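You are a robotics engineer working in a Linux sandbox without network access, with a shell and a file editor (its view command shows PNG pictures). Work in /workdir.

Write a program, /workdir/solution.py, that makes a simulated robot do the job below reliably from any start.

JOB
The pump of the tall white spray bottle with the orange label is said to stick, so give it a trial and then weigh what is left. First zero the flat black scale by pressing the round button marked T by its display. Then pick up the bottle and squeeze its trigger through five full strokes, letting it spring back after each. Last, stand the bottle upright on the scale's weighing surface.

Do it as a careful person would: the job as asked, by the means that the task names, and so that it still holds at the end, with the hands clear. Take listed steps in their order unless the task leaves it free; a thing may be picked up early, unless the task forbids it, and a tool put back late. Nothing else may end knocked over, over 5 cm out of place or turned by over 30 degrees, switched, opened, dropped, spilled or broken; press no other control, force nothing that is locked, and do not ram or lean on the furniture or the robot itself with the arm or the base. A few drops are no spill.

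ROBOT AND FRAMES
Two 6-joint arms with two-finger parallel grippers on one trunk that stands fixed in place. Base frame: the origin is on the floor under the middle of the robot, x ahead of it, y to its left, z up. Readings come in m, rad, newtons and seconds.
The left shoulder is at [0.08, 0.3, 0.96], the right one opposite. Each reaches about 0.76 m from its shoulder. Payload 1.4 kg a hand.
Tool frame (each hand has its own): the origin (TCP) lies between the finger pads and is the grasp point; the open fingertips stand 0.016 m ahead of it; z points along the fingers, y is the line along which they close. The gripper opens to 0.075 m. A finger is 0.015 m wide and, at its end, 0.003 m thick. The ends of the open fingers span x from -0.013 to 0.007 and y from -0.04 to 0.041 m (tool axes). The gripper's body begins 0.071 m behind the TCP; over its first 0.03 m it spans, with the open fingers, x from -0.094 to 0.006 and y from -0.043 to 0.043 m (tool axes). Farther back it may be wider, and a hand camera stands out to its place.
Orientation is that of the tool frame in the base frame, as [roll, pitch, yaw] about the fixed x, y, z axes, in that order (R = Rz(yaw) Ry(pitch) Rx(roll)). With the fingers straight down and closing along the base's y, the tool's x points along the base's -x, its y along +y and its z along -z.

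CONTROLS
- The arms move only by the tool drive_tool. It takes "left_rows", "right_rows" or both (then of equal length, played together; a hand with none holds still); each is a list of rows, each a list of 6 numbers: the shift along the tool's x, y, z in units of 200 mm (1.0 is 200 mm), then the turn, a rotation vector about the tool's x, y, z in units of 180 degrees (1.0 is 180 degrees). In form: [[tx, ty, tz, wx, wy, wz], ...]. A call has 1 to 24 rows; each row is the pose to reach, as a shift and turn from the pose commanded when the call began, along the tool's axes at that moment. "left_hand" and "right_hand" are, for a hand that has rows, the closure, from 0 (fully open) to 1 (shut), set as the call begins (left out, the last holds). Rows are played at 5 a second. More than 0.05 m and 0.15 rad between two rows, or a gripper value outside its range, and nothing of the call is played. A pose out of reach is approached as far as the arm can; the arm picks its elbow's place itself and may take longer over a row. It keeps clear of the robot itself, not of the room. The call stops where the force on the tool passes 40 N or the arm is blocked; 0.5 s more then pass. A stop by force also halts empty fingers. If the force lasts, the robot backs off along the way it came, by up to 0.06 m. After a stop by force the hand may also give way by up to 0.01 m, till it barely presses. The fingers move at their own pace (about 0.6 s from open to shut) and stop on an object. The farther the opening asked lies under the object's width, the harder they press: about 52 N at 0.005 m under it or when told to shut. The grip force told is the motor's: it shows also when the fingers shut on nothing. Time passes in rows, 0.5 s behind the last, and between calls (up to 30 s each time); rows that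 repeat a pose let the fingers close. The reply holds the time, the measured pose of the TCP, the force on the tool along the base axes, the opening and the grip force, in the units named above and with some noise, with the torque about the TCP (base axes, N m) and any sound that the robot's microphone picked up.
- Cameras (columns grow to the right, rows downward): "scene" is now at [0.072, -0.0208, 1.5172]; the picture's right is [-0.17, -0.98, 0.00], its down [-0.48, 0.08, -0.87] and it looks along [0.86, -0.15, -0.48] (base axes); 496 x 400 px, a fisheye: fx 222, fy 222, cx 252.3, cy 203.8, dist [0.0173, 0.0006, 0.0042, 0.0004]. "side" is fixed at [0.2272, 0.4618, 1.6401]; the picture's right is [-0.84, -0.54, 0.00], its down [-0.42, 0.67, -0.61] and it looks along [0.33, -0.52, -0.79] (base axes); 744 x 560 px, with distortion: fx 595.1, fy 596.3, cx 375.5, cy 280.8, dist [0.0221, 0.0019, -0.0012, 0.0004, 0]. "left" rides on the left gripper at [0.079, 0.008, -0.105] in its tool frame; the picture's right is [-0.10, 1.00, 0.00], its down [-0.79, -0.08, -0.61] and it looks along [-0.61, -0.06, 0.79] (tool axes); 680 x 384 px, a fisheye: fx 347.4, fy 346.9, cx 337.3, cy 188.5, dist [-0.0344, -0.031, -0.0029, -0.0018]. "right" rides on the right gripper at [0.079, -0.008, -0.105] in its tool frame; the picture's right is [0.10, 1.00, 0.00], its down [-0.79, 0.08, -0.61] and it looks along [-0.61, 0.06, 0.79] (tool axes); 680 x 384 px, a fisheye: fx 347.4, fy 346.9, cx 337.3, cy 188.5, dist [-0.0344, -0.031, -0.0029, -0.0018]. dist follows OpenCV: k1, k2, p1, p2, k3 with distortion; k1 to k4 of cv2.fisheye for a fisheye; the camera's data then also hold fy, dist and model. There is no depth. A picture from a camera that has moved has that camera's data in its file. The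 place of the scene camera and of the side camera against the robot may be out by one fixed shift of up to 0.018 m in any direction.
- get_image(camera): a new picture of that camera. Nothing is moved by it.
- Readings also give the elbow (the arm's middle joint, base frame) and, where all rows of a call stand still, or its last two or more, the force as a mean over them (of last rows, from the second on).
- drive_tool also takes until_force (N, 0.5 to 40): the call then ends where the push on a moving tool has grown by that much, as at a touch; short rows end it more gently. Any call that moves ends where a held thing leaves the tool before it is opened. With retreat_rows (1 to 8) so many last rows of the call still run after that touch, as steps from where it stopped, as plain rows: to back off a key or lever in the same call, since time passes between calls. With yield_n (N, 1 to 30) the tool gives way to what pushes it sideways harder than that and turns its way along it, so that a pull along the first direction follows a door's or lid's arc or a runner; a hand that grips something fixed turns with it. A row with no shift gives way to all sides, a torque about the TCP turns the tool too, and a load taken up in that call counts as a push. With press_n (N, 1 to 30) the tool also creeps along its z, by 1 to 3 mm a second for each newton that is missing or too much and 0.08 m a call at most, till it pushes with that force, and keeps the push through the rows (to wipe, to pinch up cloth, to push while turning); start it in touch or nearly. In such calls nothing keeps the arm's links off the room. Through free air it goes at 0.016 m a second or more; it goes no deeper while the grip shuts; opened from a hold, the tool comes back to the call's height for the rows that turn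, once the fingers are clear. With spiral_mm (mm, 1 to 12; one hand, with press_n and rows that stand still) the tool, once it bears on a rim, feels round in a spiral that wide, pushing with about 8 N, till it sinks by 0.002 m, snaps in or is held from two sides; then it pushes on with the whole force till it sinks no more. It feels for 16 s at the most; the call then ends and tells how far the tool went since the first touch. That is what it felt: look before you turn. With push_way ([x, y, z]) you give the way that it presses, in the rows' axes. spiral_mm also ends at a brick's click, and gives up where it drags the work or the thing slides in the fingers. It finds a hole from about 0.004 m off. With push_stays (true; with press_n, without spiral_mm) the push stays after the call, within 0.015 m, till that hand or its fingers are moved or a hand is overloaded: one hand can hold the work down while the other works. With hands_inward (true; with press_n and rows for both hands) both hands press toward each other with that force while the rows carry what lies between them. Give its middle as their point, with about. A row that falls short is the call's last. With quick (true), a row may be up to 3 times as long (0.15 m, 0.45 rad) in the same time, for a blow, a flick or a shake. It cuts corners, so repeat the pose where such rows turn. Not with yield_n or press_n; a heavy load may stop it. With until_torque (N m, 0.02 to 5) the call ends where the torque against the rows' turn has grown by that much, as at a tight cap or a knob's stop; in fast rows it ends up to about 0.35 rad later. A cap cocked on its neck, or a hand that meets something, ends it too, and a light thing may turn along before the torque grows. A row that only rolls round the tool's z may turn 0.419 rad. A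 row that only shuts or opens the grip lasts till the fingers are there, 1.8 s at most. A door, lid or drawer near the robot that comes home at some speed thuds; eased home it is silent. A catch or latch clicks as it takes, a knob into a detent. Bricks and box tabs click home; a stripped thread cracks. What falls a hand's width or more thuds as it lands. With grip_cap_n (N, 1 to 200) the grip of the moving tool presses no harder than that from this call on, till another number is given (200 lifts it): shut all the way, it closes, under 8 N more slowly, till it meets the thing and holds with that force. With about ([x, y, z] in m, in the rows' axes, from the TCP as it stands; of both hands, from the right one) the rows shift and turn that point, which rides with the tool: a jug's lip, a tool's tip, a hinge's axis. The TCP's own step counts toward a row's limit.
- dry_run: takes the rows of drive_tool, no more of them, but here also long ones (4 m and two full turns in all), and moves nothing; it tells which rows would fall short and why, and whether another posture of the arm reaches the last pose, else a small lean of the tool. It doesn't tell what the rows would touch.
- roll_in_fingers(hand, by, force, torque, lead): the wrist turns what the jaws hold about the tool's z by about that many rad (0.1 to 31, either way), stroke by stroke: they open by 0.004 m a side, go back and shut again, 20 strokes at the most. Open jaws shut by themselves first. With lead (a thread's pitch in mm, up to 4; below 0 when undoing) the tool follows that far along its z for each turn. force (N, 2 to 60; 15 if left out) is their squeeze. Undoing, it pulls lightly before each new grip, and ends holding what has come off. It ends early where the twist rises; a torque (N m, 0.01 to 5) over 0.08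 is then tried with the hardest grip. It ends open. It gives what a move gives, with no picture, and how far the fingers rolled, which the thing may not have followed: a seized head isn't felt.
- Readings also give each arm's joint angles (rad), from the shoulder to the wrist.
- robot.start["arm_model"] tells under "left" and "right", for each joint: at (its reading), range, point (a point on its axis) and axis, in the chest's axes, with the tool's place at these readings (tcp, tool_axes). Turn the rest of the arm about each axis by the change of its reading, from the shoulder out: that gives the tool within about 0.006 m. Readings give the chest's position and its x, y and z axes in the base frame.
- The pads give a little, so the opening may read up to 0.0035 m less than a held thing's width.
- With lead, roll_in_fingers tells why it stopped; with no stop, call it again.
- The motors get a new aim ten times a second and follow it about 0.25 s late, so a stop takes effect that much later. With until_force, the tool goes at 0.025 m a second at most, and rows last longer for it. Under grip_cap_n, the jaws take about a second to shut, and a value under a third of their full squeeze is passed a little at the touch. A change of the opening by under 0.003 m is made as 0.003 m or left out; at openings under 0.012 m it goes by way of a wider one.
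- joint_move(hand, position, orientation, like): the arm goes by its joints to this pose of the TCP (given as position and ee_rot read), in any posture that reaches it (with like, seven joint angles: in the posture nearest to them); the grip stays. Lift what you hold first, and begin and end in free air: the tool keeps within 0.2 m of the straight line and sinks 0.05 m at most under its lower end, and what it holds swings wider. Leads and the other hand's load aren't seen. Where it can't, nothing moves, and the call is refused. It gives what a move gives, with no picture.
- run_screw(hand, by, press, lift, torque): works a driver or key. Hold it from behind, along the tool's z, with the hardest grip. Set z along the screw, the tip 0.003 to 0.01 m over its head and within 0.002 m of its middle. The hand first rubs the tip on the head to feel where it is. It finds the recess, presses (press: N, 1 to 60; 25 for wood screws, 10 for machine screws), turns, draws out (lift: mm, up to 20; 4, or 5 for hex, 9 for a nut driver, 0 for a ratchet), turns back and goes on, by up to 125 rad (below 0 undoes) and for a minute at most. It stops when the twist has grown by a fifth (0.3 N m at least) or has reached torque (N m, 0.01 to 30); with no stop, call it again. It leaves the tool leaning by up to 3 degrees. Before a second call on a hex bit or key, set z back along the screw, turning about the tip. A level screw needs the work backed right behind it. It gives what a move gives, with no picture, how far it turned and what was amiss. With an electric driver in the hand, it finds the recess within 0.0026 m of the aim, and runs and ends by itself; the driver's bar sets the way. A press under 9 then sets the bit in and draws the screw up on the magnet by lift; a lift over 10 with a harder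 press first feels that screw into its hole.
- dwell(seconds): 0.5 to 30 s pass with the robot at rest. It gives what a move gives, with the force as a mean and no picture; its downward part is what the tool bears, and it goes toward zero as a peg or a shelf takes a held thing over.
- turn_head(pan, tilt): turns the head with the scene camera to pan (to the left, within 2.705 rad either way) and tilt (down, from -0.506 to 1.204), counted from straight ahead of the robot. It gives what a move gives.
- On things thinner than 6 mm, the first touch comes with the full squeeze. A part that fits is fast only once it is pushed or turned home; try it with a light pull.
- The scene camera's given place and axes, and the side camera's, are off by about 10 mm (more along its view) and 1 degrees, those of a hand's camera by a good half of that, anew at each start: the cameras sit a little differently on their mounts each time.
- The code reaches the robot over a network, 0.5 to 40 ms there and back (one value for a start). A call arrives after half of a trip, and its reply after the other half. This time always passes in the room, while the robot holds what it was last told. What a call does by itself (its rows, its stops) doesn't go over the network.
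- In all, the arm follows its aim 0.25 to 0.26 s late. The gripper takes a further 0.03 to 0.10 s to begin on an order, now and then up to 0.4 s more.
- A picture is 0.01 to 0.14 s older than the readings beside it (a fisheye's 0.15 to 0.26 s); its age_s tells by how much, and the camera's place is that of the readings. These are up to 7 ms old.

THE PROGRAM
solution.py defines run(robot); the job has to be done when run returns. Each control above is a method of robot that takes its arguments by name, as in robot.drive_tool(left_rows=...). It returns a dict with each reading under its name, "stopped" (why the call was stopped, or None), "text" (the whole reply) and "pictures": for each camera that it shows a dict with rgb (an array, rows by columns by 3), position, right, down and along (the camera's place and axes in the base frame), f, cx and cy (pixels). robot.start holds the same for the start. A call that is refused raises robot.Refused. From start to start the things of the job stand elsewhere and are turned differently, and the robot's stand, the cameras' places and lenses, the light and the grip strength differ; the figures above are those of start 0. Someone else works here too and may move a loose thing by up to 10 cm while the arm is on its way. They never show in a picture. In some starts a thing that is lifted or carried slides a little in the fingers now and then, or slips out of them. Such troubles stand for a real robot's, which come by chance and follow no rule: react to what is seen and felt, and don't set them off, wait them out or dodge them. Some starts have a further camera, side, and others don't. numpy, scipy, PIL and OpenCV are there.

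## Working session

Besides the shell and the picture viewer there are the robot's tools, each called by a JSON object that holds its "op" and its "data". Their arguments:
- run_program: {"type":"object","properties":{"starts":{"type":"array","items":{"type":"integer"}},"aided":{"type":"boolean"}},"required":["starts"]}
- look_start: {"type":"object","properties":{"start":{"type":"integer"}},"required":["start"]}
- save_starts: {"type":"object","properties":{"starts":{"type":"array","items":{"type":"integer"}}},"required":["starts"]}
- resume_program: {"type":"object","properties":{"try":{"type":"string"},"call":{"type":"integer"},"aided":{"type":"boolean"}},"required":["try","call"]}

Start 0 reads:
t: 0.0
left_position: [0.3939, 0.2988, 0.8911]
left_ee_rot: [-3.136, -0.012, 3.135]
left_ft_force: [-0.6, 0.3, -0.7]
left_wrist_torque: [-0.03, -0.02, 0.01]
left_opening: 0.0749
left_grip_force: 0.1
left_joint angles: [0.002, 0.461, 0.0, 1.614, 1.08, 1.566, -0.005]
left_elbow: [0.197, 0.3, 1.1959]
right_position: [0.3977, -0.3003, 0.8845]
right_ee_rot: [3.133, 0.003, 3.141]
right_ft_force: [-0.2, -0.7, 0.1]
right_wrist_torque: [-0.02, -0.03, 0.0]
right_opening: 0.0749
right_grip_force: 0.1
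right_joint angles: [-0.005, 0.468, 0.0, 1.628, 1.044, 1.562, -0.003]
right_elbow: [0.199, -0.3011, 1.1959]
chest position: [0.0, -0.0, 0.9601]
chest axes: [[1.0, 0.0, 0.0], [0.0, 1.0, 0.0], [0.0, 0.0, 1.0]]
head pan, tilt: [-0.175, 0.506]
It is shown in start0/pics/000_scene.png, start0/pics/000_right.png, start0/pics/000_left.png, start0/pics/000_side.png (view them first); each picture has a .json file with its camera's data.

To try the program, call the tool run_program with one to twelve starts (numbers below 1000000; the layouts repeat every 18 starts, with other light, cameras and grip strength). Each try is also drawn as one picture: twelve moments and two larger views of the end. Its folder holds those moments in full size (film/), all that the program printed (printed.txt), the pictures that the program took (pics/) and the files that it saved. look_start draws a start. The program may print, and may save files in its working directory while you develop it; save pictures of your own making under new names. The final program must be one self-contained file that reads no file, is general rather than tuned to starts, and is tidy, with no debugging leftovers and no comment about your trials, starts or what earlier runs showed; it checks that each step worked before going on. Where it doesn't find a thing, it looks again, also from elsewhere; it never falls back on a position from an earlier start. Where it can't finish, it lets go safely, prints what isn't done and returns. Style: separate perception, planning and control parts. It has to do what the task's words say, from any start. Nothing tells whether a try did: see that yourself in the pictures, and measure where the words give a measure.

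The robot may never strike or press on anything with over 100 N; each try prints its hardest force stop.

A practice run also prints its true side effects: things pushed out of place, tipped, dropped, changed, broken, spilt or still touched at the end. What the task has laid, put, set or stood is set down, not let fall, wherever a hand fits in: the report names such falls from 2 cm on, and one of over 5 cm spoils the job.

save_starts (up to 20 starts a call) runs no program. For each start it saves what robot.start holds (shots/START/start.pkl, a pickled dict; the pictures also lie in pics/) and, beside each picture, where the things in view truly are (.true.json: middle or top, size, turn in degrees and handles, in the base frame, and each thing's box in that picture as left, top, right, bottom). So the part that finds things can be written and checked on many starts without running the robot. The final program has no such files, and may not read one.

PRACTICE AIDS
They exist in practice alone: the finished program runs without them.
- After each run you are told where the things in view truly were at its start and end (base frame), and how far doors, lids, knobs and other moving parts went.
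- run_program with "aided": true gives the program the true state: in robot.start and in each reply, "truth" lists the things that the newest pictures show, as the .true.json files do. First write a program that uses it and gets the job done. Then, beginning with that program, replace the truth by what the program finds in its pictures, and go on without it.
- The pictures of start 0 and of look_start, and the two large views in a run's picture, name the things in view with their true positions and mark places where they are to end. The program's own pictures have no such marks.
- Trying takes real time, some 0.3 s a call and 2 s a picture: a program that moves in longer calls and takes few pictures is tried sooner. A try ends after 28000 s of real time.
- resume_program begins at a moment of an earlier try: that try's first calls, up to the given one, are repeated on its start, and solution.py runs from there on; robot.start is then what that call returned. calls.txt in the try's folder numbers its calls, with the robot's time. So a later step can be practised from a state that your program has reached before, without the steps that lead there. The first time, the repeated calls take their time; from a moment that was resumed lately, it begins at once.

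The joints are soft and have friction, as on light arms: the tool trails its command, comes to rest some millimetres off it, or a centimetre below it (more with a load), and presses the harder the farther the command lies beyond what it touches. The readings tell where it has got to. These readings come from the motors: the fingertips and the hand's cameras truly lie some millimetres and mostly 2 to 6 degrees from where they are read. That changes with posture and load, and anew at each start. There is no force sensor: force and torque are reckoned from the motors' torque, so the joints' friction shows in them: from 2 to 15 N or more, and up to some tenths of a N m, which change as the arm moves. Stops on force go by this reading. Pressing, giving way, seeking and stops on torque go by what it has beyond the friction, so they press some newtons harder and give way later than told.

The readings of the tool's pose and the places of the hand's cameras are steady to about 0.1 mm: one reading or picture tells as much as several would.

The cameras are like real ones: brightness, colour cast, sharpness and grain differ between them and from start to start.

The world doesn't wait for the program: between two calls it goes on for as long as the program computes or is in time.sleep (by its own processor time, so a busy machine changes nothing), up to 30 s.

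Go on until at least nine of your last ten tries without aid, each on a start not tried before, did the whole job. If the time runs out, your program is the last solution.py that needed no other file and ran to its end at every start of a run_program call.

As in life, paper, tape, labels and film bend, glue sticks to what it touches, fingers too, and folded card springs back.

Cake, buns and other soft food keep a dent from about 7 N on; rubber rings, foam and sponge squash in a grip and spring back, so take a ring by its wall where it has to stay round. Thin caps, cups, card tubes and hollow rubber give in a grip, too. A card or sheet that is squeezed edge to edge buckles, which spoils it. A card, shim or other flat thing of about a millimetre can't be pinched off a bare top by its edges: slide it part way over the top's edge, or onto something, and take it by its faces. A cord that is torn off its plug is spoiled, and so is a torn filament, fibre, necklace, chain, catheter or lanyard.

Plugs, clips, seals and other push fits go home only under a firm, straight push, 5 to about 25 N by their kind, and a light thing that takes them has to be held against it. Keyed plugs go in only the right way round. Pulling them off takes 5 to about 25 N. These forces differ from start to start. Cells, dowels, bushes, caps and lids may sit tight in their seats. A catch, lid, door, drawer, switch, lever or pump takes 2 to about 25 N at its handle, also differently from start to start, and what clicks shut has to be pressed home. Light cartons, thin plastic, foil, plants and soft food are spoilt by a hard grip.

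```bash
cd /workdir; ls -laR . | head -50; cat start0/pics/*.json; nproc; free -g; python3 -c "import numpy, scipy, cv2, PIL; print(numpy.__version__, scipy.__version__, cv2.__version__, PIL.__version__)"; pip list 2>/dev/null
```

```text
.:
total 16
drwxr-xr-x  4 agent agent 4096 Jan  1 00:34 .
drwxr-xr-x 22 root  root  4096 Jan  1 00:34 ..
drwxr-xr-x  2 agent agent 4096 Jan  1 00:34 pics
drwxr-xr-x  3 agent agent 4096 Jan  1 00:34 start0

./pics:
total 8
drwxr-xr-x 2 agent agent 4096 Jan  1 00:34 .
drwxr-xr-x 4 agent agent 4096 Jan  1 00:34 ..

./start0:
total 12
drwxr-xr-x 3 agent agent 4096 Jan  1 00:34 .
drwxr-xr-x 4 agent agent 4096 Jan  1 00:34 ..
drwxr-xr-x 2 agent agent 4096 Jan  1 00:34 pics

./start0/pics:
total 1552
drwxr-xr-x 2 agent agent   4096 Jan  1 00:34 .
drwxr-xr-x 3 agent agent   4096 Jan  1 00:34 ..
-rw-r--r-- 1 agent agent    277 Jan  1  1970 000_left.json
-rw-r--r-- 1 agent agent 308607 Jan  1  1970 000_left.png
-rw-r--r-- 1 agent agent    277 Jan  1  1970 000_right.json
-rw-r--r-- 1 agent agent 404635 Jan  1  1970 000_right.png
-rw-r--r-- 1 agent agent    272 Jan  1  1970 000_scene.json
-rw-r--r-- 1 agent agent 271035 Jan  1  1970 000_scene.png
-rw-r--r-- 1 agent agent    276 Jan  1  1970 000_side.json
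-rw-r--r-- 1 agent agent 571980 Jan  1  1970 000_side.png
{"position": [0.3163, 0.3082, 0.9973], "right": [0.1036, 0.9946, -0.0065], "down": [0.7944, -0.0788, 0.6022], "along": [0.5984, -0.0675, -0.7983], "f": 347.4, "cx": 337.3, "cy": 188.5, "fy": 346.9, "dist": [-0.0344, -0.031, -0.0029, -0.0018], "model": "fisheye", "age_s": 0.21}{"position": [0.3187, -0.3085, 0.9897], "right": [-0.0975, 0.9952, 0.0081], "down": [0.7852, 0.0719, 0.6151], "along": [0.6116, 0.0664, -0.7884], "f": 347.4, "cx": 337.3, "cy": 188.5, "fy": 346.9, "dist": [-0.0344, -0.031, -0.0029, -0.0018], "model": "fisheye", "age_s": 0.184}{"position": [0.072, -0.0208, 1.5172], "right": [-0.1733, -0.9849, 0.0], "down": [-0.477, 0.0839, -0.8749], "along": [0.8617, -0.1516, -0.4843], "f": 222.0, "cx": 252.3, "cy": 203.8, "fy": 222.0, "dist": [0.0173, 0.0006, 0.0042, 0.0004], "model": "fisheye", "age_s": 0.21}{"position": [0.2272, 0.4618, 1.6401], "right": [-0.8432, -0.5377, 0.0], "down": [-0.425, 0.6665, -0.6124], "along": [0.3293, -0.5164, -0.7905], "f": 595.1, "cx": 375.5, "cy": 280.8, "fy": 596.3, "dist": [0.0221, 0.0019, -0.0012, 0.0004, 0], "model": "radial", "age_s": 0.075}2
               total        used        free      shared  buff/cache   available
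Mem:               3           0           3           0           0           3
Swap:              0           0           0
2.3.5 1.16.1 4.12.0 12.3.0
```

View /workdir/start0/pics/000_scene.png

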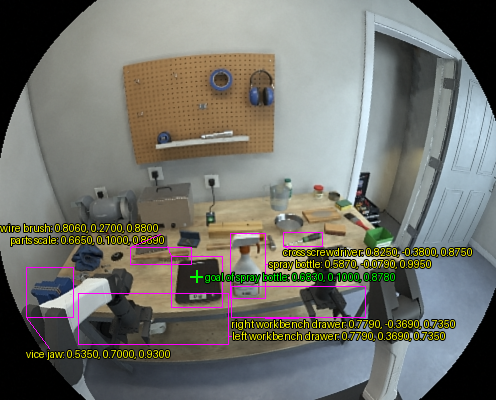

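View /workdir/start0/pics/000_side.png

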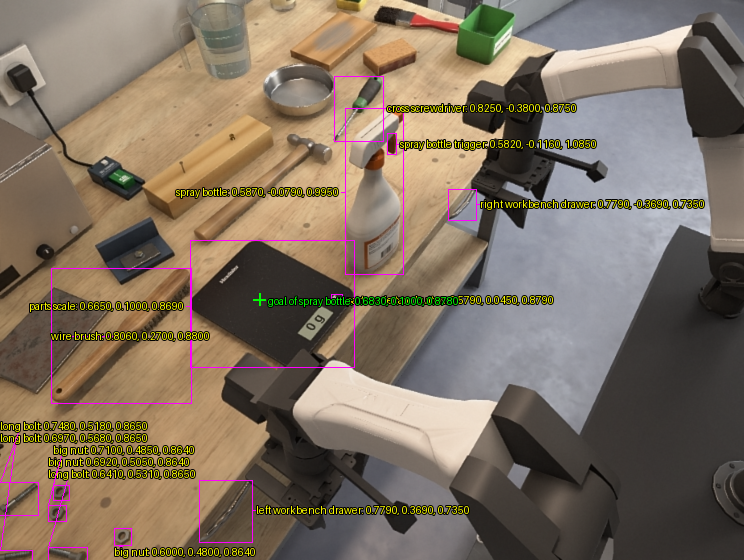

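View /workdir/start0/pics/000_left.png

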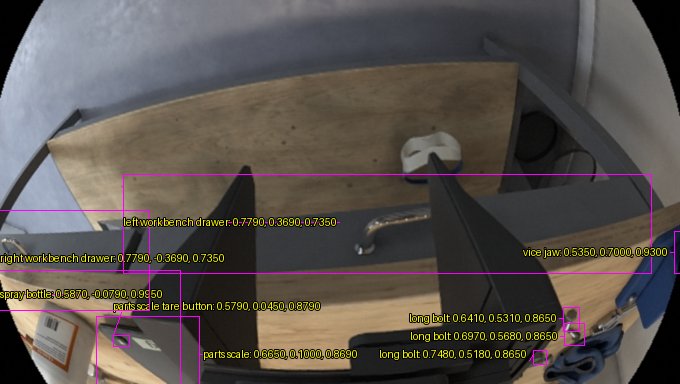

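View /workdir/start0/pics/000_right.png

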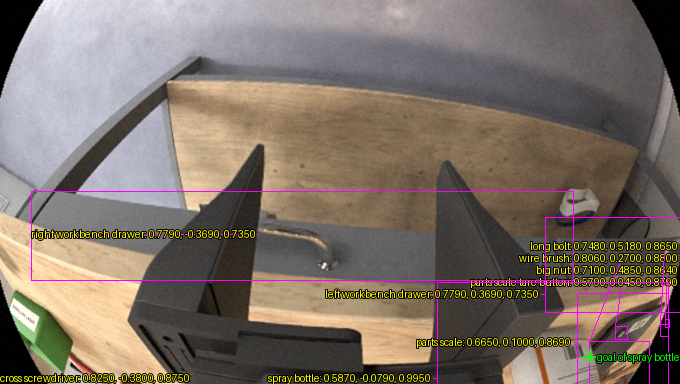

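{"op": "save_starts", "data": {"starts": [0,1,2,3,4,5,6,7,8,9,10,11,12,13,14,15,16,17]}}

```text
shots/0: start.pkl, pics/000_scene.true.json, pics/000_right.true.json, pics/000_left.true.json, pics/000_side.true.json
shots/1: start.pkl, pics/000_scene.true.json, pics/000_right.true.json, pics/000_left.true.json, pics/000_side.true.json
shots/2: start.pkl, pics/000_scene.true.json, pics/000_right.true.json, pics/000_left.true.json, pics/000_side.true.json
shots/3: start.pkl, pics/000_scene.true.json, pics/000_right.true.json, pics/000_left.true.json, pics/000_side.true.json
shots/4: start.pkl, pics/000_scene.true.json, pics/000_right.true.json, pics/000_left.true.json, pics/000_side.true.json
shots/5: start.pkl, pics/000_scene.true.json, pics/000_right.true.json, pics/000_left.true.json, pics/000_side.true.json
shots/6: start.pkl, pics/000_scene.true.json, pics/000_right.true.json, pics/000_left.true.json, pics/000_side.true.json
shots/7: start.pkl, pics/000_scene.true.json, pics/000_right.true.json, pics/000_left.true.json, pics/000_side.true.json
shots/8: start.pkl, pics/000_scene.true.json, pics/000_right.true.json, pics/000_left.true.json, pics/000_side.true.json
shots/9: start.pkl, pics/000_scene.true.json, pics/000_right.true.json, pics/000_left.true.json, pics/000_side.true.json
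shots/10: start.pkl, pics/000_scene.true.json, pics/000_right.true.json, pics/000_left.true.json, pics/000_side.true.json
shots/11: start.pkl, pics/000_scene.true.json, pics/000_right.true.json, pics/000_left.true.json, pics/000_side.true.json
shots/12: start.pkl, pics/000_scene.true.json, pics/000_right.true.json, pics/000_left.true.json, pics/000_side.true.json
shots/13: start.pkl, pics/000_scene.true.json, pics/000_right.true.json, pics/000_left.true.json, pics/000_side.true.json
shots/14: start.pkl, pics/000_scene.true.json, pics/000_right.true.json, pics/000_left.true.json, pics/000_side.true.json
shots/15: start.pkl, pics/000_scene.true.json, pics/000_right.true.json, pics/000_left.true.json, pics/000_side.true.json
shots/16: start.pkl, pics/000_scene.true.json, pics/000_right.true.json, pics/000_left.true.json, pics/000_side.true.json
shots/17: start.pkl, pics/000_scene.true.json, pics/000_right.true.json, pics/000_left.true.json, pics/000_side.true.json
```

```bash
cd /workdir; ls -R shots/0; cat shots/0/pics/000_side.true.json | python3 -m json.tool | head -150; python3 -c "
import pickle
d=pickle.load(open('shots/0/start.pkl','rb'))
for k,v in d.items():
    if k=='pictures':
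        for c,p in v.items(): print(c,{a:(b.shape if hasattr(b,'shape') else b) for a,b in p.items()})
    else: print(k,':',v)
"
```

```text
shots/0:
pics
start.pkl

shots/0/pics:
000_left.json
000_left.png
000_left.true.json
000_right.json
000_right.png
000_right.true.json
000_scene.json
000_scene.png
000_scene.true.json
000_side.json
000_side.png
000_side.true.json
{
    "time_s": 0.0,
    "things": [
        {
            "name": "parts scale tare button",
            "centre": [
                0.579,
                0.045,
                0.879
            ],
            "handles": [
                [
                    0.579,
                    0.045,
                    0.881
                ]
            ],
            "moves": "slides",
            "axis": [
                0.0,
                0.0,
                -1.0
            ],
            "now": -0.0,
            "shut_open": [
                0.0,
                0.002
            ],
            "box": [
                331,
                294,
                342,
                303
            ]
        },
        {
            "name": "spray bottle",
            "centre": [
                0.587,
                -0.079,
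                0.995
            ],
            "size": [
                0.111,
                0.058,
                0.27
            ],
            "yaw": 82.0,
            "tilt": 0,
            "foot_top_z": [
                0.86,
                1.13
            ],
            "box": [
                345,
                108,
                403,
                274
            ]
        },
        {
            "name": "spray bottle trigger",
            "centre": [
                0.582,
                -0.116,
                1.085
            ],
            "handles": [
                [
                    0.581,
                    -0.123,
                    1.08
                ]
            ],
            "moves": "turns",
            "axis": [
                0.99,
                -0.13,
                0.0
            ],
            "pivot": [
                0.582,
                -0.112,
                1.108
            ],
            "now": -0.0,
            "shut_open": [
                0.0,
                20.0
            ],
            "box": [
                387,
                133,
                396,
                154
            ]
        },
        {
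            "name": "parts scale pan",
            "top": [
                0.683,
                0.1,
                0.878
            ],
            "size": [
                0.146,
                0.14
            ],
            "yaw": -90.0
        },
        {
            "name": "big nut",
            "centre": [
                0.6,
                0.48,
                0.864
            ],
            "size": [
                0.019,
                0.016,
                0.008
            ],
            "yaw": -50.0,
            "tilt": 0,
            "foot_top_z": [
                0.86,
                0.868
            ],
            "box": [
                114,
                528,
                131,
                545
            ]
        },
        {
            "name": "parts scale",
            "centre": [
                0.665,
                0.1,
                0.869
            ],
            "size": [
                0.17,
                0.22,
                0.018
            ],
            "yaw": -90.0,
            "tilt": 0,
            "foot_top_z": [
stopped : None
text : t: 0.0
left_position: [0.3939, 0.2988, 0.8911]
left_ee_rot: [-3.136, -0.012, 3.135]
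left_ft_force: [-0.6, 0.3, -0.7]
left_wrist_torque: [-0.03, -0.02, 0.01]
left_opening: 0.0749
left_grip_force: 0.1
left_joint angles: [0.002, 0.461, 0.0, 1.614, 1.08, 1.566, -0.005]
left_elbow: [0.197, 0.3, 1.1959]
right_position: [0.3977, -0.3003, 0.8845]
right_ee_rot: [3.133, 0.003, 3.141]
right_ft_force: [-0.2, -0.7, 0.1]
right_wrist_torque: [-0.02, -0.03, 0.0]
right_opening: 0.0749
right_grip_force: 0.1
right_joint angles: [-0.005, 0.468, 0.0, 1.628, 1.044, 1.562, -0.003]
right_elbow: [0.199, -0.3011, 1.1959]
chest position: [0.0, -0.0, 0.9601]
chest axes: [[1.0, 0.0, 0.0], [0.0, 1.0, 0.0], [0.0, 0.0, 1.0]]
head pan, tilt: [-0.175, 0.506]
t : 0.0
left_position : [0.3939, 0.2988, 0.8911]
left_ee_rot : [-3.136, -0.012, 3.135]
left_ft_force : [-0.6, 0.3, -0.7]
left_wrist_torque : [-0.03, -0.02, 0.01]
left_opening : 0.0749
left_grip_force : 0.1
left_joint angles : [0.002, 0.461, 0.0, 1.614, 1.08, 1.566, -0.005]
left_elbow : [0.197, 0.3, 1.1959]
right_position : [0.3977, -0.3003, 0.8845]
right_ee_rot : [3.133, 0.003, 3.141]
right_ft_force : [-0.2, -0.7, 0.1]
right_wrist_torque : [-0.02, -0.03, 0.0]
right_opening : 0.0749
right_grip_force : 0.1
right_joint angles : [-0.005, 0.468, 0.0, 1.628, 1.044, 1.562, -0.003]
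right_elbow : [0.199, -0.3011, 1.1959]
chest position : [0.0, -0.0, 0.9601]
chest axes : [[1.0, 0.0, 0.0], [0.0, 1.0, 0.0], [0.0, 0.0, 1.0]]
head pan, tilt : [-0.175, 0.506]
scene {'position': (3,), 'right': (3,), 'down': (3,), 'along': (3,), 'f': 222.0, 'cx': 252.3, 'cy': 203.8, 'fy': 222.0, 'dist': (4,), 'model': 'fisheye', 'age_s': 0.21, 'rgb': (400, 496, 3)}
right {'position': (3,), 'right': (3,), 'down': (3,), 'along': (3,), 'f': 347.4, 'cx': 337.3, 'cy': 188.5, 'fy': 346.9, 'dist': (4,), 'model': 'fisheye', 'age_s': 0.184, 'rgb': (384, 680, 3)}
left {'position': (3,), 'right': (3,), 'down': (3,), 'along': (3,), 'f': 347.4, 'cx': 337.3, 'cy': 188.5, 'fy': 346.9, 'dist': (4,), 'model': 'fisheye', 'age_s': 0.21, 'rgb': (384, 680, 3)}
side {'position': (3,), 'right': (3,), 'down': (3,), 'along': (3,), 'f': 595.1, 'cx': 375.5, 'cy': 280.8, 'fy': 596.3, 'dist': (5,), 'model': 'radial', 'age_s': 0.075, 'rgb': (560, 744, 3)}
arm_model : {'left': {'at': [0.00175, 0.46059, 0.0, 1.61391, 1.08001, 1.56521, -0.00489], 'range': [[-2.58309, 3.01942], [-1.53589, 2.05949], [0.0, 0.0], [0.03491, 3.05433], [-1.53589, 1.53589], [0.03491, 3.10669], [-2.05949, 2.05949]], 'point': [[0.06, 0.3, -0.0409], [0.08, 0.2999, 0.0], [0.08, 0.2999, 0.0], [0.1973, 0.2997, 0.2365], [0.4409, 0.2993, 0.1708], [0.4794, 0.2993, 0.0963], [0.4395, 0.2991, 0.0615]], 'axis': [[0.0, 0.0, -1.0], [0.0018, 1.0, 0.0], [0.0, 0.0, 0.0], [0.0018, 1.0, 0.0], [0.0018, 1.0, 0.0], [0.9999, -0.0018, -0.0128], [0.0128, 0.0055, 0.9999]], 'slides': [False, False, False, False, False, False, False], 'tcp': [0.3938, 0.2987, -0.0689], 'tool_axes': [[-0.9999, 0.0067, 0.0127], [0.0066, 1.0, -0.0056], [-0.0128, -0.0055, -0.9999]]}, 'right': {'at': [-0.00436, 0.4674, 0.0, 1.62787, 1.04301, 1.56259, -0.00384], 'range': [[-2.58309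, 3.01942], [-1.53589, 2.05949], [0.0, 0.0], [0.03491, 3.05433], [-1.53589, 1.53589], [0.03491, 3.10669], [-2.05949, 2.05949]], 'point': [[0.06, -0.3, -0.0409], [0.08, -0.3001, 0.0], [0.08, -0.3001, 0.0], [0.1989, -0.3006, 0.2357], [0.4411, -0.3017, 0.1649], [0.4808, -0.3019, 0.0911], [0.4414, -0.3014, 0.0556]], 'axis': [[0.0, 0.0, 1.0], [0.0044, 1.0, 0.0], [0.0, 0.0, 0.0], [0.0044, 1.0, 0.0], [0.0044, 1.0, 0.0], [-1.0, 0.0044, -0.0032], [0.0033, 0.0082, -1.0]], 'slides': [False, False, False, False, False, False, False], 'tcp': [0.3978, -0.3003, -0.0755], 'tool_axes': [[-1.0, 0.0006, -0.0033], [0.0006, 1.0, 0.0082], [0.0033, 0.0082, -1.0]]}}
```

```bash
cd /workdir; cat > summ.py <<'E'
import json,glob,pickle,sys,os
for s in sorted(int(x) for x in os.listdir('shots')):
    th={}
    for f in glob.glob(f'shots/{s}/pics/*.true.json'):
        for t in json.load(open(f))['things']: th[t['name']]=t
    d=pickle.load(open(f'shots/{s}/start.pkl','rb'))
    print('---',s,list(d['pictures']),d['head pan, tilt'],d['chest position'],d['left_position'],d['right_position'])
    for n,t in th.items():
        if 'spray' in n or 'scale' in n:
            print('  ',n,{k:v for k,v in t.items() if k not in('name','box','moves','now','tilt')})
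    print('   others',[(n,t.get('centre')) for n,t in th.items() if not('spray' in n or 'scale' in n)])
E
python3 summ.py
```

```text
--- 0 ['scene', 'right', 'left', 'side'] [-0.175, 0.506] [0.0, -0.0, 0.9601] [0.3939, 0.2988, 0.8911] [0.3977, -0.3003, 0.8845]
   parts scale tare button {'centre': [0.579, 0.045, 0.879], 'handles': [[0.579, 0.045, 0.881]], 'axis': [0.0, 0.0, -1.0], 'shut_open': [0.0, 0.002]}
   spray bottle {'centre': [0.587, -0.079, 0.995], 'size': [0.111, 0.058, 0.27], 'yaw': 82.0, 'foot_top_z': [0.86, 1.13]}
   spray bottle trigger {'centre': [0.582, -0.116, 1.085], 'handles': [[0.581, -0.123, 1.08]], 'axis': [0.99, -0.13, 0.0], 'pivot': [0.582, -0.112, 1.108], 'shut_open': [0.0, 20.0]}
   parts scale pan {'top': [0.683, 0.1, 0.878], 'size': [0.146, 0.14], 'yaw': -90.0}
   parts scale {'centre': [0.665, 0.1, 0.869], 'size': [0.17, 0.22, 0.018], 'yaw': -90.0, 'foot_top_z': [0.86, 0.878]}
   others [('big nut', [0.71, 0.485, 0.864]), ('long bolt', [0.748, 0.518, 0.865]), ('right workbench drawer', [0.779, -0.369, 0.735]), ('wire brush', [0.806, 0.27, 0.88]), ('left workbench drawer', [0.779, 0.369, 0.735]), ('vice jaw', [0.535, 0.7, 0.93]), ('cross screwdriver', [0.825, -0.38, 0.875])]
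--- 1 ['scene', 'right', 'left', 'side'] [-0.08, 0.709] [0.0, 0.0001, 0.9601] [0.3992, 0.2992, 0.8853] [0.3978, -0.2994, 0.8843]
   parts scale tare button {'centre': [0.579, 0.045, 0.879], 'handles': [[0.579, 0.045, 0.881]], 'axis': [0.0, 0.0, -1.0], 'shut_open': [0.0, 0.002]}
   spray bottle {'centre': [0.634, -0.199, 0.995], 'size': [0.111, 0.058, 0.27], 'yaw': -106.0, 'foot_top_z': [0.86, 1.13]}
   spray bottle trigger {'centre': [0.644, -0.163, 1.085], 'handles': [[0.646, -0.157, 1.08]], 'axis': [-0.96, 0.28, 0.0], 'pivot': [0.643, -0.167, 1.108], 'shut_open': [0.0, 20.0]}
   parts scale pan {'top': [0.683, 0.1, 0.878], 'size': [0.146, 0.14], 'yaw': -90.0}
   parts scale {'centre': [0.665, 0.1, 0.869], 'size': [0.17, 0.22, 0.018], 'yaw': -90.0, 'foot_top_z': [0.86, 0.878]}
   others [('big nut', [0.71, 0.485, 0.864]), ('long bolt', [0.748, 0.518, 0.865]), ('wire brush', [0.806, 0.27, 0.88]), ('left workbench drawer', [0.779, 0.369, 0.735]), ('right workbench drawer', [0.779, -0.369, 0.735]), ('vice jaw', [0.535, 0.7, 0.93]), ('cross screwdriver', [0.825, -0.38, 0.875])]
--- 2 ['scene', 'right', 'left', 'side'] [-0.408, 0.899] [-0.0001, -0.0, 0.9601] [0.3933, 0.2992, 0.888] [0.397, -0.3026, 0.8842]
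   parts scale tare button {'centre': [0.529, 0.045, 0.879], 'handles': [[0.529, 0.045, 0.881]], 'axis': [0.0, 0.0, -1.0], 'shut_open': [0.0, 0.002]}
   spray bottle {'centre': [0.611, -0.135, 0.995], 'size': [0.111, 0.058, 0.27], 'yaw': -24.0, 'foot_top_z': [0.86, 1.13]}
   spray bottle trigger {'centre': [0.577, -0.12, 1.085], 'handles': [[0.571, -0.117, 1.08]], 'axis': [-0.41, -0.91, 0.0], 'pivot': [0.581, -0.122, 1.108], 'shut_open': [0.0, 20.0]}
   parts scale pan {'top': [0.633, 0.1, 0.878], 'size': [0.146, 0.14], 'yaw': -90.0}
   parts scale {'centre': [0.615, 0.1, 0.869], 'size': [0.17, 0.22, 0.018], 'yaw': -90.0, 'foot_top_z': [0.86, 0.878]}
   others [('big nut', [0.66, 0.485, 0.864]), ('long bolt', [0.698, 0.518, 0.865]), ('wire brush', [0.756, 0.27, 0.88]), ('right workbench drawer', [0.729, -0.369, 0.735]), ('left workbench drawer', [0.729, 0.369, 0.735]), ('cross screwdriver', [0.775, -0.38, 0.875]), ('hammer', [0.798, -0.09, 0.876])]
--- 3 ['scene', 'right', 'left', 'side'] [-0.286, 1.042] [-0.0002, 0.0, 0.96] [0.3981, 0.3024, 0.8861] [0.3973, -0.3031, 0.8846]
   parts scale tare button {'centre': [0.579, 0.095, 0.879], 'handles': [[0.579, 0.095, 0.881]], 'axis': [0.0, 0.0, -1.0], 'shut_open': [0.0, 0.002]}
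   spray bottle {'centre': [0.614, -0.205, 0.995], 'size': [0.111, 0.058, 0.27], 'yaw': 176.0, 'foot_top_z': [0.86, 1.13]}
   spray bottle trigger {'centre': [0.651, -0.208, 1.085], 'handles': [[0.658, -0.208, 1.08]], 'axis': [0.06, 1.0, 0.0], 'pivot': [0.647, -0.207, 1.108], 'shut_open': [0.0, 20.0]}
   parts scale pan {'top': [0.683, 0.15, 0.878], 'size': [0.146, 0.14], 'yaw': -90.0}
   parts scale {'centre': [0.665, 0.15, 0.869], 'size': [0.17, 0.22, 0.018], 'yaw': -90.0, 'foot_top_z': [0.86, 0.878]}
   others [('big nut', [0.71, 0.535, 0.864]), ('long bolt', [0.748, 0.568, 0.865]), ('wire brush', [0.806, 0.32, 0.88]), ('right workbench drawer', [0.779, -0.319, 0.735]), ('left workbench drawer', [0.779, 0.419, 0.735]), ('cross screwdriver', [0.825, -0.33, 0.875])]
--- 4 ['scene', 'right', 'left', 'side'] [-0.115, 1.026] [0.0001, 0.0001, 0.96] [0.3982, 0.3, 0.8853] [0.3949, -0.3017, 0.8843]
   parts scale tare button {'centre': [0.529, 0.045, 0.879], 'handles': [[0.529, 0.045, 0.881]], 'axis': [0.0, 0.0, -1.0], 'shut_open': [0.0, 0.002]}
   spray bottle {'centre': [0.566, -0.223, 0.995], 'size': [0.111, 0.058, 0.27], 'yaw': 33.0, 'foot_top_z': [0.86, 1.13]}
   spray bottle trigger {'centre': [0.535, -0.243, 1.085], 'handles': [[0.529, -0.247, 1.08]], 'axis': [0.54, -0.84, 0.0], 'pivot': [0.539, -0.241, 1.108], 'shut_open': [0.0, 20.0]}
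   parts scale pan {'top': [0.633, 0.1, 0.878], 'size': [0.146, 0.14], 'yaw': -90.0}
   parts scale {'centre': [0.615, 0.1, 0.869], 'size': [0.17, 0.22, 0.018], 'yaw': -90.0, 'foot_top_z': [0.86, 0.878]}
   others [('big nut', [0.66, 0.485, 0.864]), ('long bolt', [0.698, 0.518, 0.865]), ('wire brush', [0.756, 0.27, 0.88]), ('left workbench drawer', [0.729, 0.369, 0.735]), ('right workbench drawer', [0.729, -0.369, 0.735]), ('cross screwdriver', [0.775, -0.38, 0.875]), ('hammer', [0.798, -0.09, 0.876])]
--- 5 ['scene', 'right', 'left', 'side'] [-0.063, 0.4] [0.0, -0.0001, 0.9599] [0.3976, 0.3024, 0.8849] [0.3961, -0.2993, 0.8845]
   parts scale tare button {'centre': [0.529, 0.095, 0.879], 'handles': [[0.529, 0.095, 0.881]], 'axis': [0.0, 0.0, -1.0], 'shut_open': [0.0, 0.002]}
   spray bottle {'centre': [0.642, -0.155, 0.995], 'size': [0.111, 0.058, 0.27], 'yaw': -162.0, 'foot_top_z': [0.86, 1.13]}
   spray bottle trigger {'centre': [0.677, -0.144, 1.085], 'handles': [[0.684, -0.142, 1.08]], 'axis': [-0.3, 0.95, 0.0], 'pivot': [0.673, -0.145, 1.108], 'shut_open': [0.0, 20.0]}
   parts scale pan {'top': [0.633, 0.15, 0.878], 'size': [0.146, 0.14], 'yaw': -90.0}
   parts scale {'centre': [0.615, 0.15, 0.869], 'size': [0.17, 0.22, 0.018], 'yaw': -90.0, 'foot_top_z': [0.86, 0.878]}
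   others [('big nut', [0.642, 0.555, 0.864]), ('long bolt', [0.647, 0.618, 0.865]), ('wire brush', [0.756, 0.32, 0.88]), ('right workbench drawer', [0.729, -0.319, 0.735]), ('left workbench drawer', [0.729, 0.419, 0.735]), ('cross screwdriver', [0.775, -0.33, 0.875]), ('hammer', [0.798, -0.04, 0.876])]
--- 6 ['scene', 'right', 'left', 'side'] [-0.403, 1.021] [-0.0, 0.0001, 0.96] [0.3979, 0.3, 0.8851] [0.3977, -0.2996, 0.8842]
   parts scale tare button {'centre': [0.529, -0.005, 0.879], 'handles': [[0.529, -0.005, 0.881]], 'axis': [0.0, 0.0, -1.0], 'shut_open': [0.0, 0.002]}
   spray bottle {'centre': [0.643, -0.188, 0.995], 'size': [0.111, 0.058, 0.27], 'yaw': 151.0, 'foot_top_z': [0.86, 1.13]}
   spray bottle trigger {'centre': [0.675, -0.206, 1.085], 'handles': [[0.681, -0.209, 1.08]], 'axis': [0.48, 0.88, 0.0], 'pivot': [0.672, -0.204, 1.108], 'shut_open': [0.0, 20.0]}
   parts scale pan {'top': [0.633, 0.05, 0.878], 'size': [0.146, 0.14], 'yaw': -90.0}
   parts scale {'centre': [0.615, 0.05, 0.869], 'size': [0.17, 0.22, 0.018], 'yaw': -90.0, 'foot_top_z': [0.86, 0.878]}
   others [('long bolt', [0.732, 0.498, 0.865]), ('big nut', [0.66, 0.435, 0.864]), ('left workbench drawer', [0.729, 0.319, 0.735]), ('wire brush', [0.756, 0.22, 0.88]), ('right workbench drawer', [0.729, -0.419, 0.735]), ('hammer', [0.798, -0.14, 0.876]), ('cross screwdriver', [0.775, -0.43, 0.875])]
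--- 7 ['scene', 'right', 'left', 'side'] [-0.271, 0.485] [-0.0001, 0.0001, 0.9601] [0.3945, 0.2997, 0.8899] [0.3973, -0.3, 0.8822]
   parts scale tare button {'centre': [0.579, -0.005, 0.879], 'handles': [[0.579, -0.005, 0.881]], 'axis': [0.0, 0.0, -1.0], 'shut_open': [0.0, 0.002]}
   spray bottle {'centre': [0.643, -0.144, 0.995], 'size': [0.111, 0.058, 0.27], 'yaw': 175.0, 'foot_top_z': [0.86, 1.13]}
   spray bottle trigger {'centre': [0.68, -0.148, 1.085], 'handles': [[0.687, -0.148, 1.08]], 'axis': [0.09, 1.0, 0.0], 'pivot': [0.676, -0.147, 1.108], 'shut_open': [0.0, 20.0]}
   parts scale pan {'top': [0.683, 0.05, 0.878], 'size': [0.146, 0.14], 'yaw': -90.0}
   parts scale {'centre': [0.665, 0.05, 0.869], 'size': [0.17, 0.22, 0.018], 'yaw': -90.0, 'foot_top_z': [0.86, 0.878]}
   others [('big nut', [0.71, 0.435, 0.864]), ('long bolt', [0.748, 0.468, 0.865]), ('vice screw bar', [0.46, 0.65, 0.906]), ('vice jaw', [0.535, 0.65, 0.93]), ('left workbench drawer', [0.779, 0.319, 0.735]), ('right workbench drawer', [0.779, -0.419, 0.735]), ('wire brush', [0.806, 0.22, 0.88])]
--- 8 ['scene', 'right', 'left', 'side'] [-0.394, 0.803] [0.0001, 0.0002, 0.9599] [0.3979, 0.3027, 0.886] [0.3972, -0.3028, 0.8844]
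   parts scale tare button {'centre': [0.579, 0.045, 0.879], 'handles': [[0.579, 0.045, 0.881]], 'axis': [0.0, 0.0, -1.0], 'shut_open': [0.0, 0.002]}
   spray bottle {'centre': [0.655, -0.229, 0.995], 'size': [0.111, 0.058, 0.27], 'yaw': -19.0, 'foot_top_z': [0.86, 1.13]}
   spray bottle trigger {'centre': [0.62, -0.218, 1.085], 'handles': [[0.613, -0.215, 1.08]], 'axis': [-0.32, -0.95, 0.0], 'pivot': [0.624, -0.219, 1.108], 'shut_open': [0.0, 20.0]}
   parts scale pan {'top': [0.683, 0.1, 0.878], 'size': [0.146, 0.14], 'yaw': -90.0}
   parts scale {'centre': [0.665, 0.1, 0.869], 'size': [0.17, 0.22, 0.018], 'yaw': -90.0, 'foot_top_z': [0.86, 0.878]}
   others [('big nut', [0.71, 0.485, 0.864]), ('long bolt', [0.748, 0.518, 0.865]), ('vice screw bar', [0.46, 0.7, 0.906]), ('wire brush', [0.806, 0.27, 0.88]), ('left workbench drawer', [0.779, 0.369, 0.735]), ('right workbench drawer', [0.779, -0.369, 0.735]), ('vice jaw', [0.535, 0.7, 0.93])]
--- 9 ['scene', 'right', 'left', 'side'] [-0.283, 0.492] [-0.0001, -0.0003, 0.96] [0.3994, 0.3008, 0.8847] [0.3982, -0.2995, 0.8843]
   parts scale tare button {'centre': [0.579, 0.095, 0.879], 'handles': [[0.579, 0.095, 0.881]], 'axis': [0.0, 0.0, -1.0], 'shut_open': [0.0, 0.002]}
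   spray bottle {'centre': [0.591, -0.103, 0.995], 'size': [0.111, 0.058, 0.27], 'yaw': -137.0, 'foot_top_z': [0.86, 1.13]}
   spray bottle trigger {'centre': [0.618, -0.078, 1.085], 'handles': [[0.623, -0.074, 1.08]], 'axis': [-0.68, 0.73, 0.0], 'pivot': [0.615, -0.081, 1.108], 'shut_open': [0.0, 20.0]}
   parts scale pan {'top': [0.683, 0.15, 0.878], 'size': [0.146, 0.14], 'yaw': -90.0}
   parts scale {'centre': [0.665, 0.15, 0.869], 'size': [0.17, 0.22, 0.018], 'yaw': -90.0, 'foot_top_z': [0.86, 0.878]}
   others [('big nut', [0.71, 0.535, 0.864]), ('long bolt', [0.748, 0.568, 0.865]), ('wire brush', [0.806, 0.32, 0.88]), ('right workbench drawer', [0.779, -0.319, 0.735]), ('left workbench drawer', [0.779, 0.419, 0.735]), ('cross screwdriver', [0.825, -0.33, 0.875])]
--- 10 ['scene', 'right', 'left', 'side'] [-0.248, 0.361] [0.0001, 0.0, 0.9599] [0.3975, 0.3024, 0.8856] [0.399, -0.2996, 0.8843]
   parts scale tare button {'centre': [0.579, -0.005, 0.879], 'handles': [[0.579, -0.005, 0.881]], 'axis': [0.0, 0.0, -1.0], 'shut_open': [0.0, 0.002]}
   spray bottle {'centre': [0.644, -0.172, 0.995], 'size': [0.111, 0.058, 0.27], 'yaw': -151.0, 'foot_top_z': [0.86, 1.13]}
   spray bottle trigger {'centre': [0.676, -0.154, 1.085], 'handles': [[0.682, -0.15, 1.08]], 'axis': [-0.49, 0.87, 0.0], 'pivot': [0.672, -0.156, 1.108], 'shut_open': [0.0, 20.0]}
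   parts scale pan {'top': [0.683, 0.05, 0.878], 'size': [0.146, 0.14], 'yaw': -90.0}
   parts scale {'centre': [0.665, 0.05, 0.869], 'size': [0.17, 0.22, 0.018], 'yaw': -90.0, 'foot_top_z': [0.86, 0.878]}
   others [('big nut', [0.71, 0.435, 0.864]), ('vice screw bar', [0.46, 0.65, 0.906]), ('long bolt', [0.782, 0.498, 0.865]), ('vice jaw', [0.535, 0.65, 0.93]), ('left workbench drawer', [0.779, 0.319, 0.735]), ('wire brush', [0.806, 0.22, 0.88]), ('right workbench drawer', [0.779, -0.419, 0.735]), ('hammer', [0.848, -0.14, 0.876])]
--- 11 ['scene', 'right', 'left', 'side'] [-0.351, 0.771] [0.0001, -0.0001, 0.9599] [0.3993, 0.3006, 0.8858] [0.4001, -0.3005, 0.8859]
   parts scale tare button {'centre': [0.529, 0.045, 0.879], 'handles': [[0.529, 0.045, 0.881]], 'axis': [0.0, 0.0, -1.0], 'shut_open': [0.0, 0.002]}
   spray bottle {'centre': [0.556, -0.068, 0.995], 'size': [0.111, 0.058, 0.27], 'yaw': 10.0, 'foot_top_z': [0.86, 1.13]}
   spray bottle trigger {'centre': [0.519, -0.075, 1.085], 'handles': [[0.513, -0.076, 1.08]], 'axis': [0.18, -0.98, 0.0], 'pivot': [0.524, -0.074, 1.108], 'shut_open': [0.0, 20.0]}
   parts scale pan {'top': [0.633, 0.1, 0.878], 'size': [0.146, 0.14], 'yaw': -90.0}
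   parts scale {'centre': [0.615, 0.1, 0.869], 'size': [0.17, 0.22, 0.018], 'yaw': -90.0, 'foot_top_z': [0.86, 0.878]}
   others [('big nut', [0.66, 0.485, 0.864]), ('long bolt', [0.698, 0.518, 0.865]), ('wire brush', [0.756, 0.27, 0.88]), ('right workbench drawer', [0.729, -0.369, 0.735]), ('left workbench drawer', [0.729, 0.369, 0.735]), ('cross screwdriver', [0.775, -0.38, 0.875]), ('hammer', [0.798, -0.09, 0.876])]
--- 12 ['scene', 'right', 'left', 'side'] [0.195, 0.747] [0.0001, -0.0001, 0.96] [0.3965, 0.3027, 0.8849] [0.3953, -0.3023, 0.8846]
   parts scale tare button {'centre': [0.629, 0.045, 0.879], 'handles': [[0.629, 0.045, 0.881]], 'axis': [0.0, 0.0, -1.0], 'shut_open': [0.0, 0.002]}
   spray bottle {'centre': [0.697, -0.187, 0.995], 'size': [0.111, 0.058, 0.27], 'yaw': 169.0, 'foot_top_z': [0.86, 1.13]}
   spray bottle trigger {'centre': [0.733, -0.195, 1.085], 'handles': [[0.74, -0.196, 1.08]], 'axis': [0.2, 0.98, 0.0], 'pivot': [0.729, -0.194, 1.108], 'shut_open': [0.0, 20.0]}
   parts scale pan {'top': [0.733, 0.1, 0.878], 'size': [0.146, 0.14], 'yaw': -90.0}
   parts scale {'centre': [0.715, 0.1, 0.869], 'size': [0.17, 0.22, 0.018], 'yaw': -90.0, 'foot_top_z': [0.86, 0.878]}
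   others [('big nut', [0.76, 0.485, 0.864]), ('long bolt', [0.747, 0.568, 0.865]), ('vice screw bar', [0.51, 0.7, 0.906]), ('vice jaw', [0.585, 0.7, 0.93])]
--- 13 ['scene', 'right', 'left', 'side'] [0.204, 0.682] [0.0001, -0.0, 0.9598] [0.3967, 0.3012, 0.8845] [0.397, -0.3005, 0.8841]
   parts scale tare button {'centre': [0.579, 0.045, 0.879], 'handles': [[0.579, 0.045, 0.881]], 'axis': [0.0, 0.0, -1.0], 'shut_open': [0.0, 0.002]}
   spray bottle {'centre': [0.568, -0.063, 0.995], 'size': [0.111, 0.058, 0.27], 'yaw': -64.0, 'foot_top_z': [0.86, 1.13]}
   spray bottle trigger {'centre': [0.552, -0.03, 1.085], 'handles': [[0.549, -0.024, 1.08]], 'axis': [-0.9, -0.44, 0.0], 'pivot': [0.554, -0.034, 1.108], 'shut_open': [0.0, 20.0]}
   parts scale pan {'top': [0.683, 0.1, 0.878], 'size': [0.146, 0.14], 'yaw': -90.0}
   parts scale {'centre': [0.665, 0.1, 0.869], 'size': [0.17, 0.22, 0.018], 'yaw': -90.0, 'foot_top_z': [0.86, 0.878]}
   others [('long bolt', [0.748, 0.518, 0.865]), ('big nut', [0.692, 0.505, 0.864]), ('wire brush', [0.806, 0.27, 0.88]), ('right workbench drawer', [0.779, -0.369, 0.735]), ('left workbench drawer', [0.779, 0.369, 0.735]), ('vice jaw', [0.535, 0.7, 0.93]), ('cross screwdriver', [0.825, -0.38, 0.875])]
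--- 14 ['scene', 'right', 'left', 'side'] [-0.049, 1.011] [0.0002, 0.0, 0.96] [0.3964, 0.2999, 0.8846] [0.3046, -0.3007, 0.8843]
   parts scale tare button {'centre': [0.529, -0.005, 0.879], 'handles': [[0.529, -0.005, 0.881]], 'axis': [0.0, 0.0, -1.0], 'shut_open': [0.0, 0.002]}
   spray bottle {'centre': [0.554, -0.284, 0.995], 'size': [0.111, 0.058, 0.27], 'yaw': -27.0, 'foot_top_z': [0.86, 1.13]}
   spray bottle trigger {'centre': [0.521, -0.267, 1.085], 'handles': [[0.515, -0.264, 1.08]], 'axis': [-0.46, -0.89, 0.0], 'pivot': [0.525, -0.269, 1.108], 'shut_open': [0.0, 20.0]}
   parts scale pan {'top': [0.633, 0.05, 0.878], 'size': [0.146, 0.14], 'yaw': -90.0}
   parts scale {'centre': [0.615, 0.05, 0.869], 'size': [0.17, 0.22, 0.018], 'yaw': -90.0, 'foot_top_z': [0.86, 0.878]}
   others [('big nut', [0.66, 0.435, 0.864]), ('long bolt', [0.732, 0.498, 0.865]), ('vice jaw', [0.485, 0.65, 0.93]), ('left workbench drawer', [0.729, 0.319, 0.735]), ('wire brush', [0.756, 0.22, 0.88]), ('sprocket', [0.8, 0.46, 0.868])]
--- 15 ['scene', 'right', 'left', 'side'] [-0.302, 0.396] [-0.0, -0.0001, 0.96] [0.3967, 0.2997, 0.8844] [0.397, -0.2995, 0.8841]
   parts scale tare button {'centre': [0.579, -0.005, 0.879], 'handles': [[0.579, -0.005, 0.881]], 'axis': [0.0, 0.0, -1.0], 'shut_open': [0.0, 0.002]}
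   spray bottle {'centre': [0.59, -0.225, 0.995], 'size': [0.111, 0.058, 0.27], 'yaw': -152.0, 'foot_top_z': [0.86, 1.13]}
   spray bottle trigger {'centre': [0.622, -0.207, 1.085], 'handles': [[0.629, -0.204, 1.08]], 'axis': [-0.47, 0.88, 0.0], 'pivot': [0.619, -0.209, 1.108], 'shut_open': [0.0, 20.0]}
   parts scale pan {'top': [0.683, 0.05, 0.878], 'size': [0.146, 0.14], 'yaw': -90.0}
   parts scale {'centre': [0.665, 0.05, 0.869], 'size': [0.17, 0.22, 0.018], 'yaw': -90.0, 'foot_top_z': [0.86, 0.878]}
   others [('big nut', [0.71, 0.435, 0.864]), ('long bolt', [0.748, 0.468, 0.865]), ('vice screw bar', [0.46, 0.65, 0.906]), ('vice jaw', [0.535, 0.65, 0.93]), ('left workbench drawer', [0.779, 0.319, 0.735]), ('wire brush', [0.806, 0.22, 0.88]), ('right workbench drawer', [0.779, -0.419, 0.735])]
--- 16 ['scene', 'right', 'left', 'side'] [-0.246, 0.984] [-0.0001, -0.0, 0.9601] [0.3972, 0.3006, 0.8865] [0.3986, -0.2994, 0.8855]
   parts scale tare button {'centre': [0.579, 0.095, 0.879], 'handles': [[0.579, 0.095, 0.881]], 'axis': [0.0, 0.0, -1.0], 'shut_open': [0.0, 0.002]}
   spray bottle {'centre': [0.572, -0.087, 0.995], 'size': [0.111, 0.058, 0.27], 'yaw': 1.0, 'foot_top_z': [0.86, 1.13]}
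   spray bottle trigger {'centre': [0.535, -0.088, 1.085], 'handles': [[0.528, -0.088, 1.08]], 'axis': [0.02, -1.0, 0.0], 'pivot': [0.539, -0.088, 1.108], 'shut_open': [0.0, 20.0]}
   parts scale pan {'top': [0.683, 0.15, 0.878], 'size': [0.146, 0.14], 'yaw': -90.0}
   parts scale {'centre': [0.665, 0.15, 0.869], 'size': [0.17, 0.22, 0.018], 'yaw': -90.0, 'foot_top_z': [0.86, 0.878]}
   others [('big nut', [0.71, 0.535, 0.864]), ('long bolt', [0.748, 0.568, 0.865]), ('right workbench drawer', [0.779, -0.319, 0.735]), ('wire brush', [0.806, 0.32, 0.88]), ('left workbench drawer', [0.779, 0.419, 0.735]), ('cross screwdriver', [0.825, -0.33, 0.875])]
--- 17 ['scene', 'right', 'left', 'side'] [0.009, 0.532] [-0.0, -0.0002, 0.9599] [0.3976, 0.2968, 0.8846] [0.397, -0.3007, 0.8843]
   parts scale tare button {'centre': [0.629, 0.045, 0.879], 'handles': [[0.629, 0.045, 0.881]], 'axis': [0.0, 0.0, -1.0], 'shut_open': [0.0, 0.002]}
   spray bottle {'centre': [0.725, -0.04, 0.995], 'size': [0.111, 0.058, 0.27], 'yaw': -175.0, 'foot_top_z': [0.86, 1.13]}
   spray bottle trigger {'centre': [0.762, -0.037, 1.085], 'handles': [[0.769, -0.036, 1.08]], 'axis': [-0.08, 1.0, 0.0], 'pivot': [0.758, -0.037, 1.108], 'shut_open': [0.0, 20.0]}
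   parts scale pan {'top': [0.733, 0.1, 0.878], 'size': [0.146, 0.14], 'yaw': -90.0}
   parts scale {'centre': [0.715, 0.1, 0.869], 'size': [0.17, 0.22, 0.018], 'yaw': -90.0, 'foot_top_z': [0.86, 0.878]}
   others [('big nut', [0.76, 0.485, 0.864]), ('long bolt', [0.747, 0.568, 0.865]), ('vice jaw', [0.585, 0.7, 0.93])]
```

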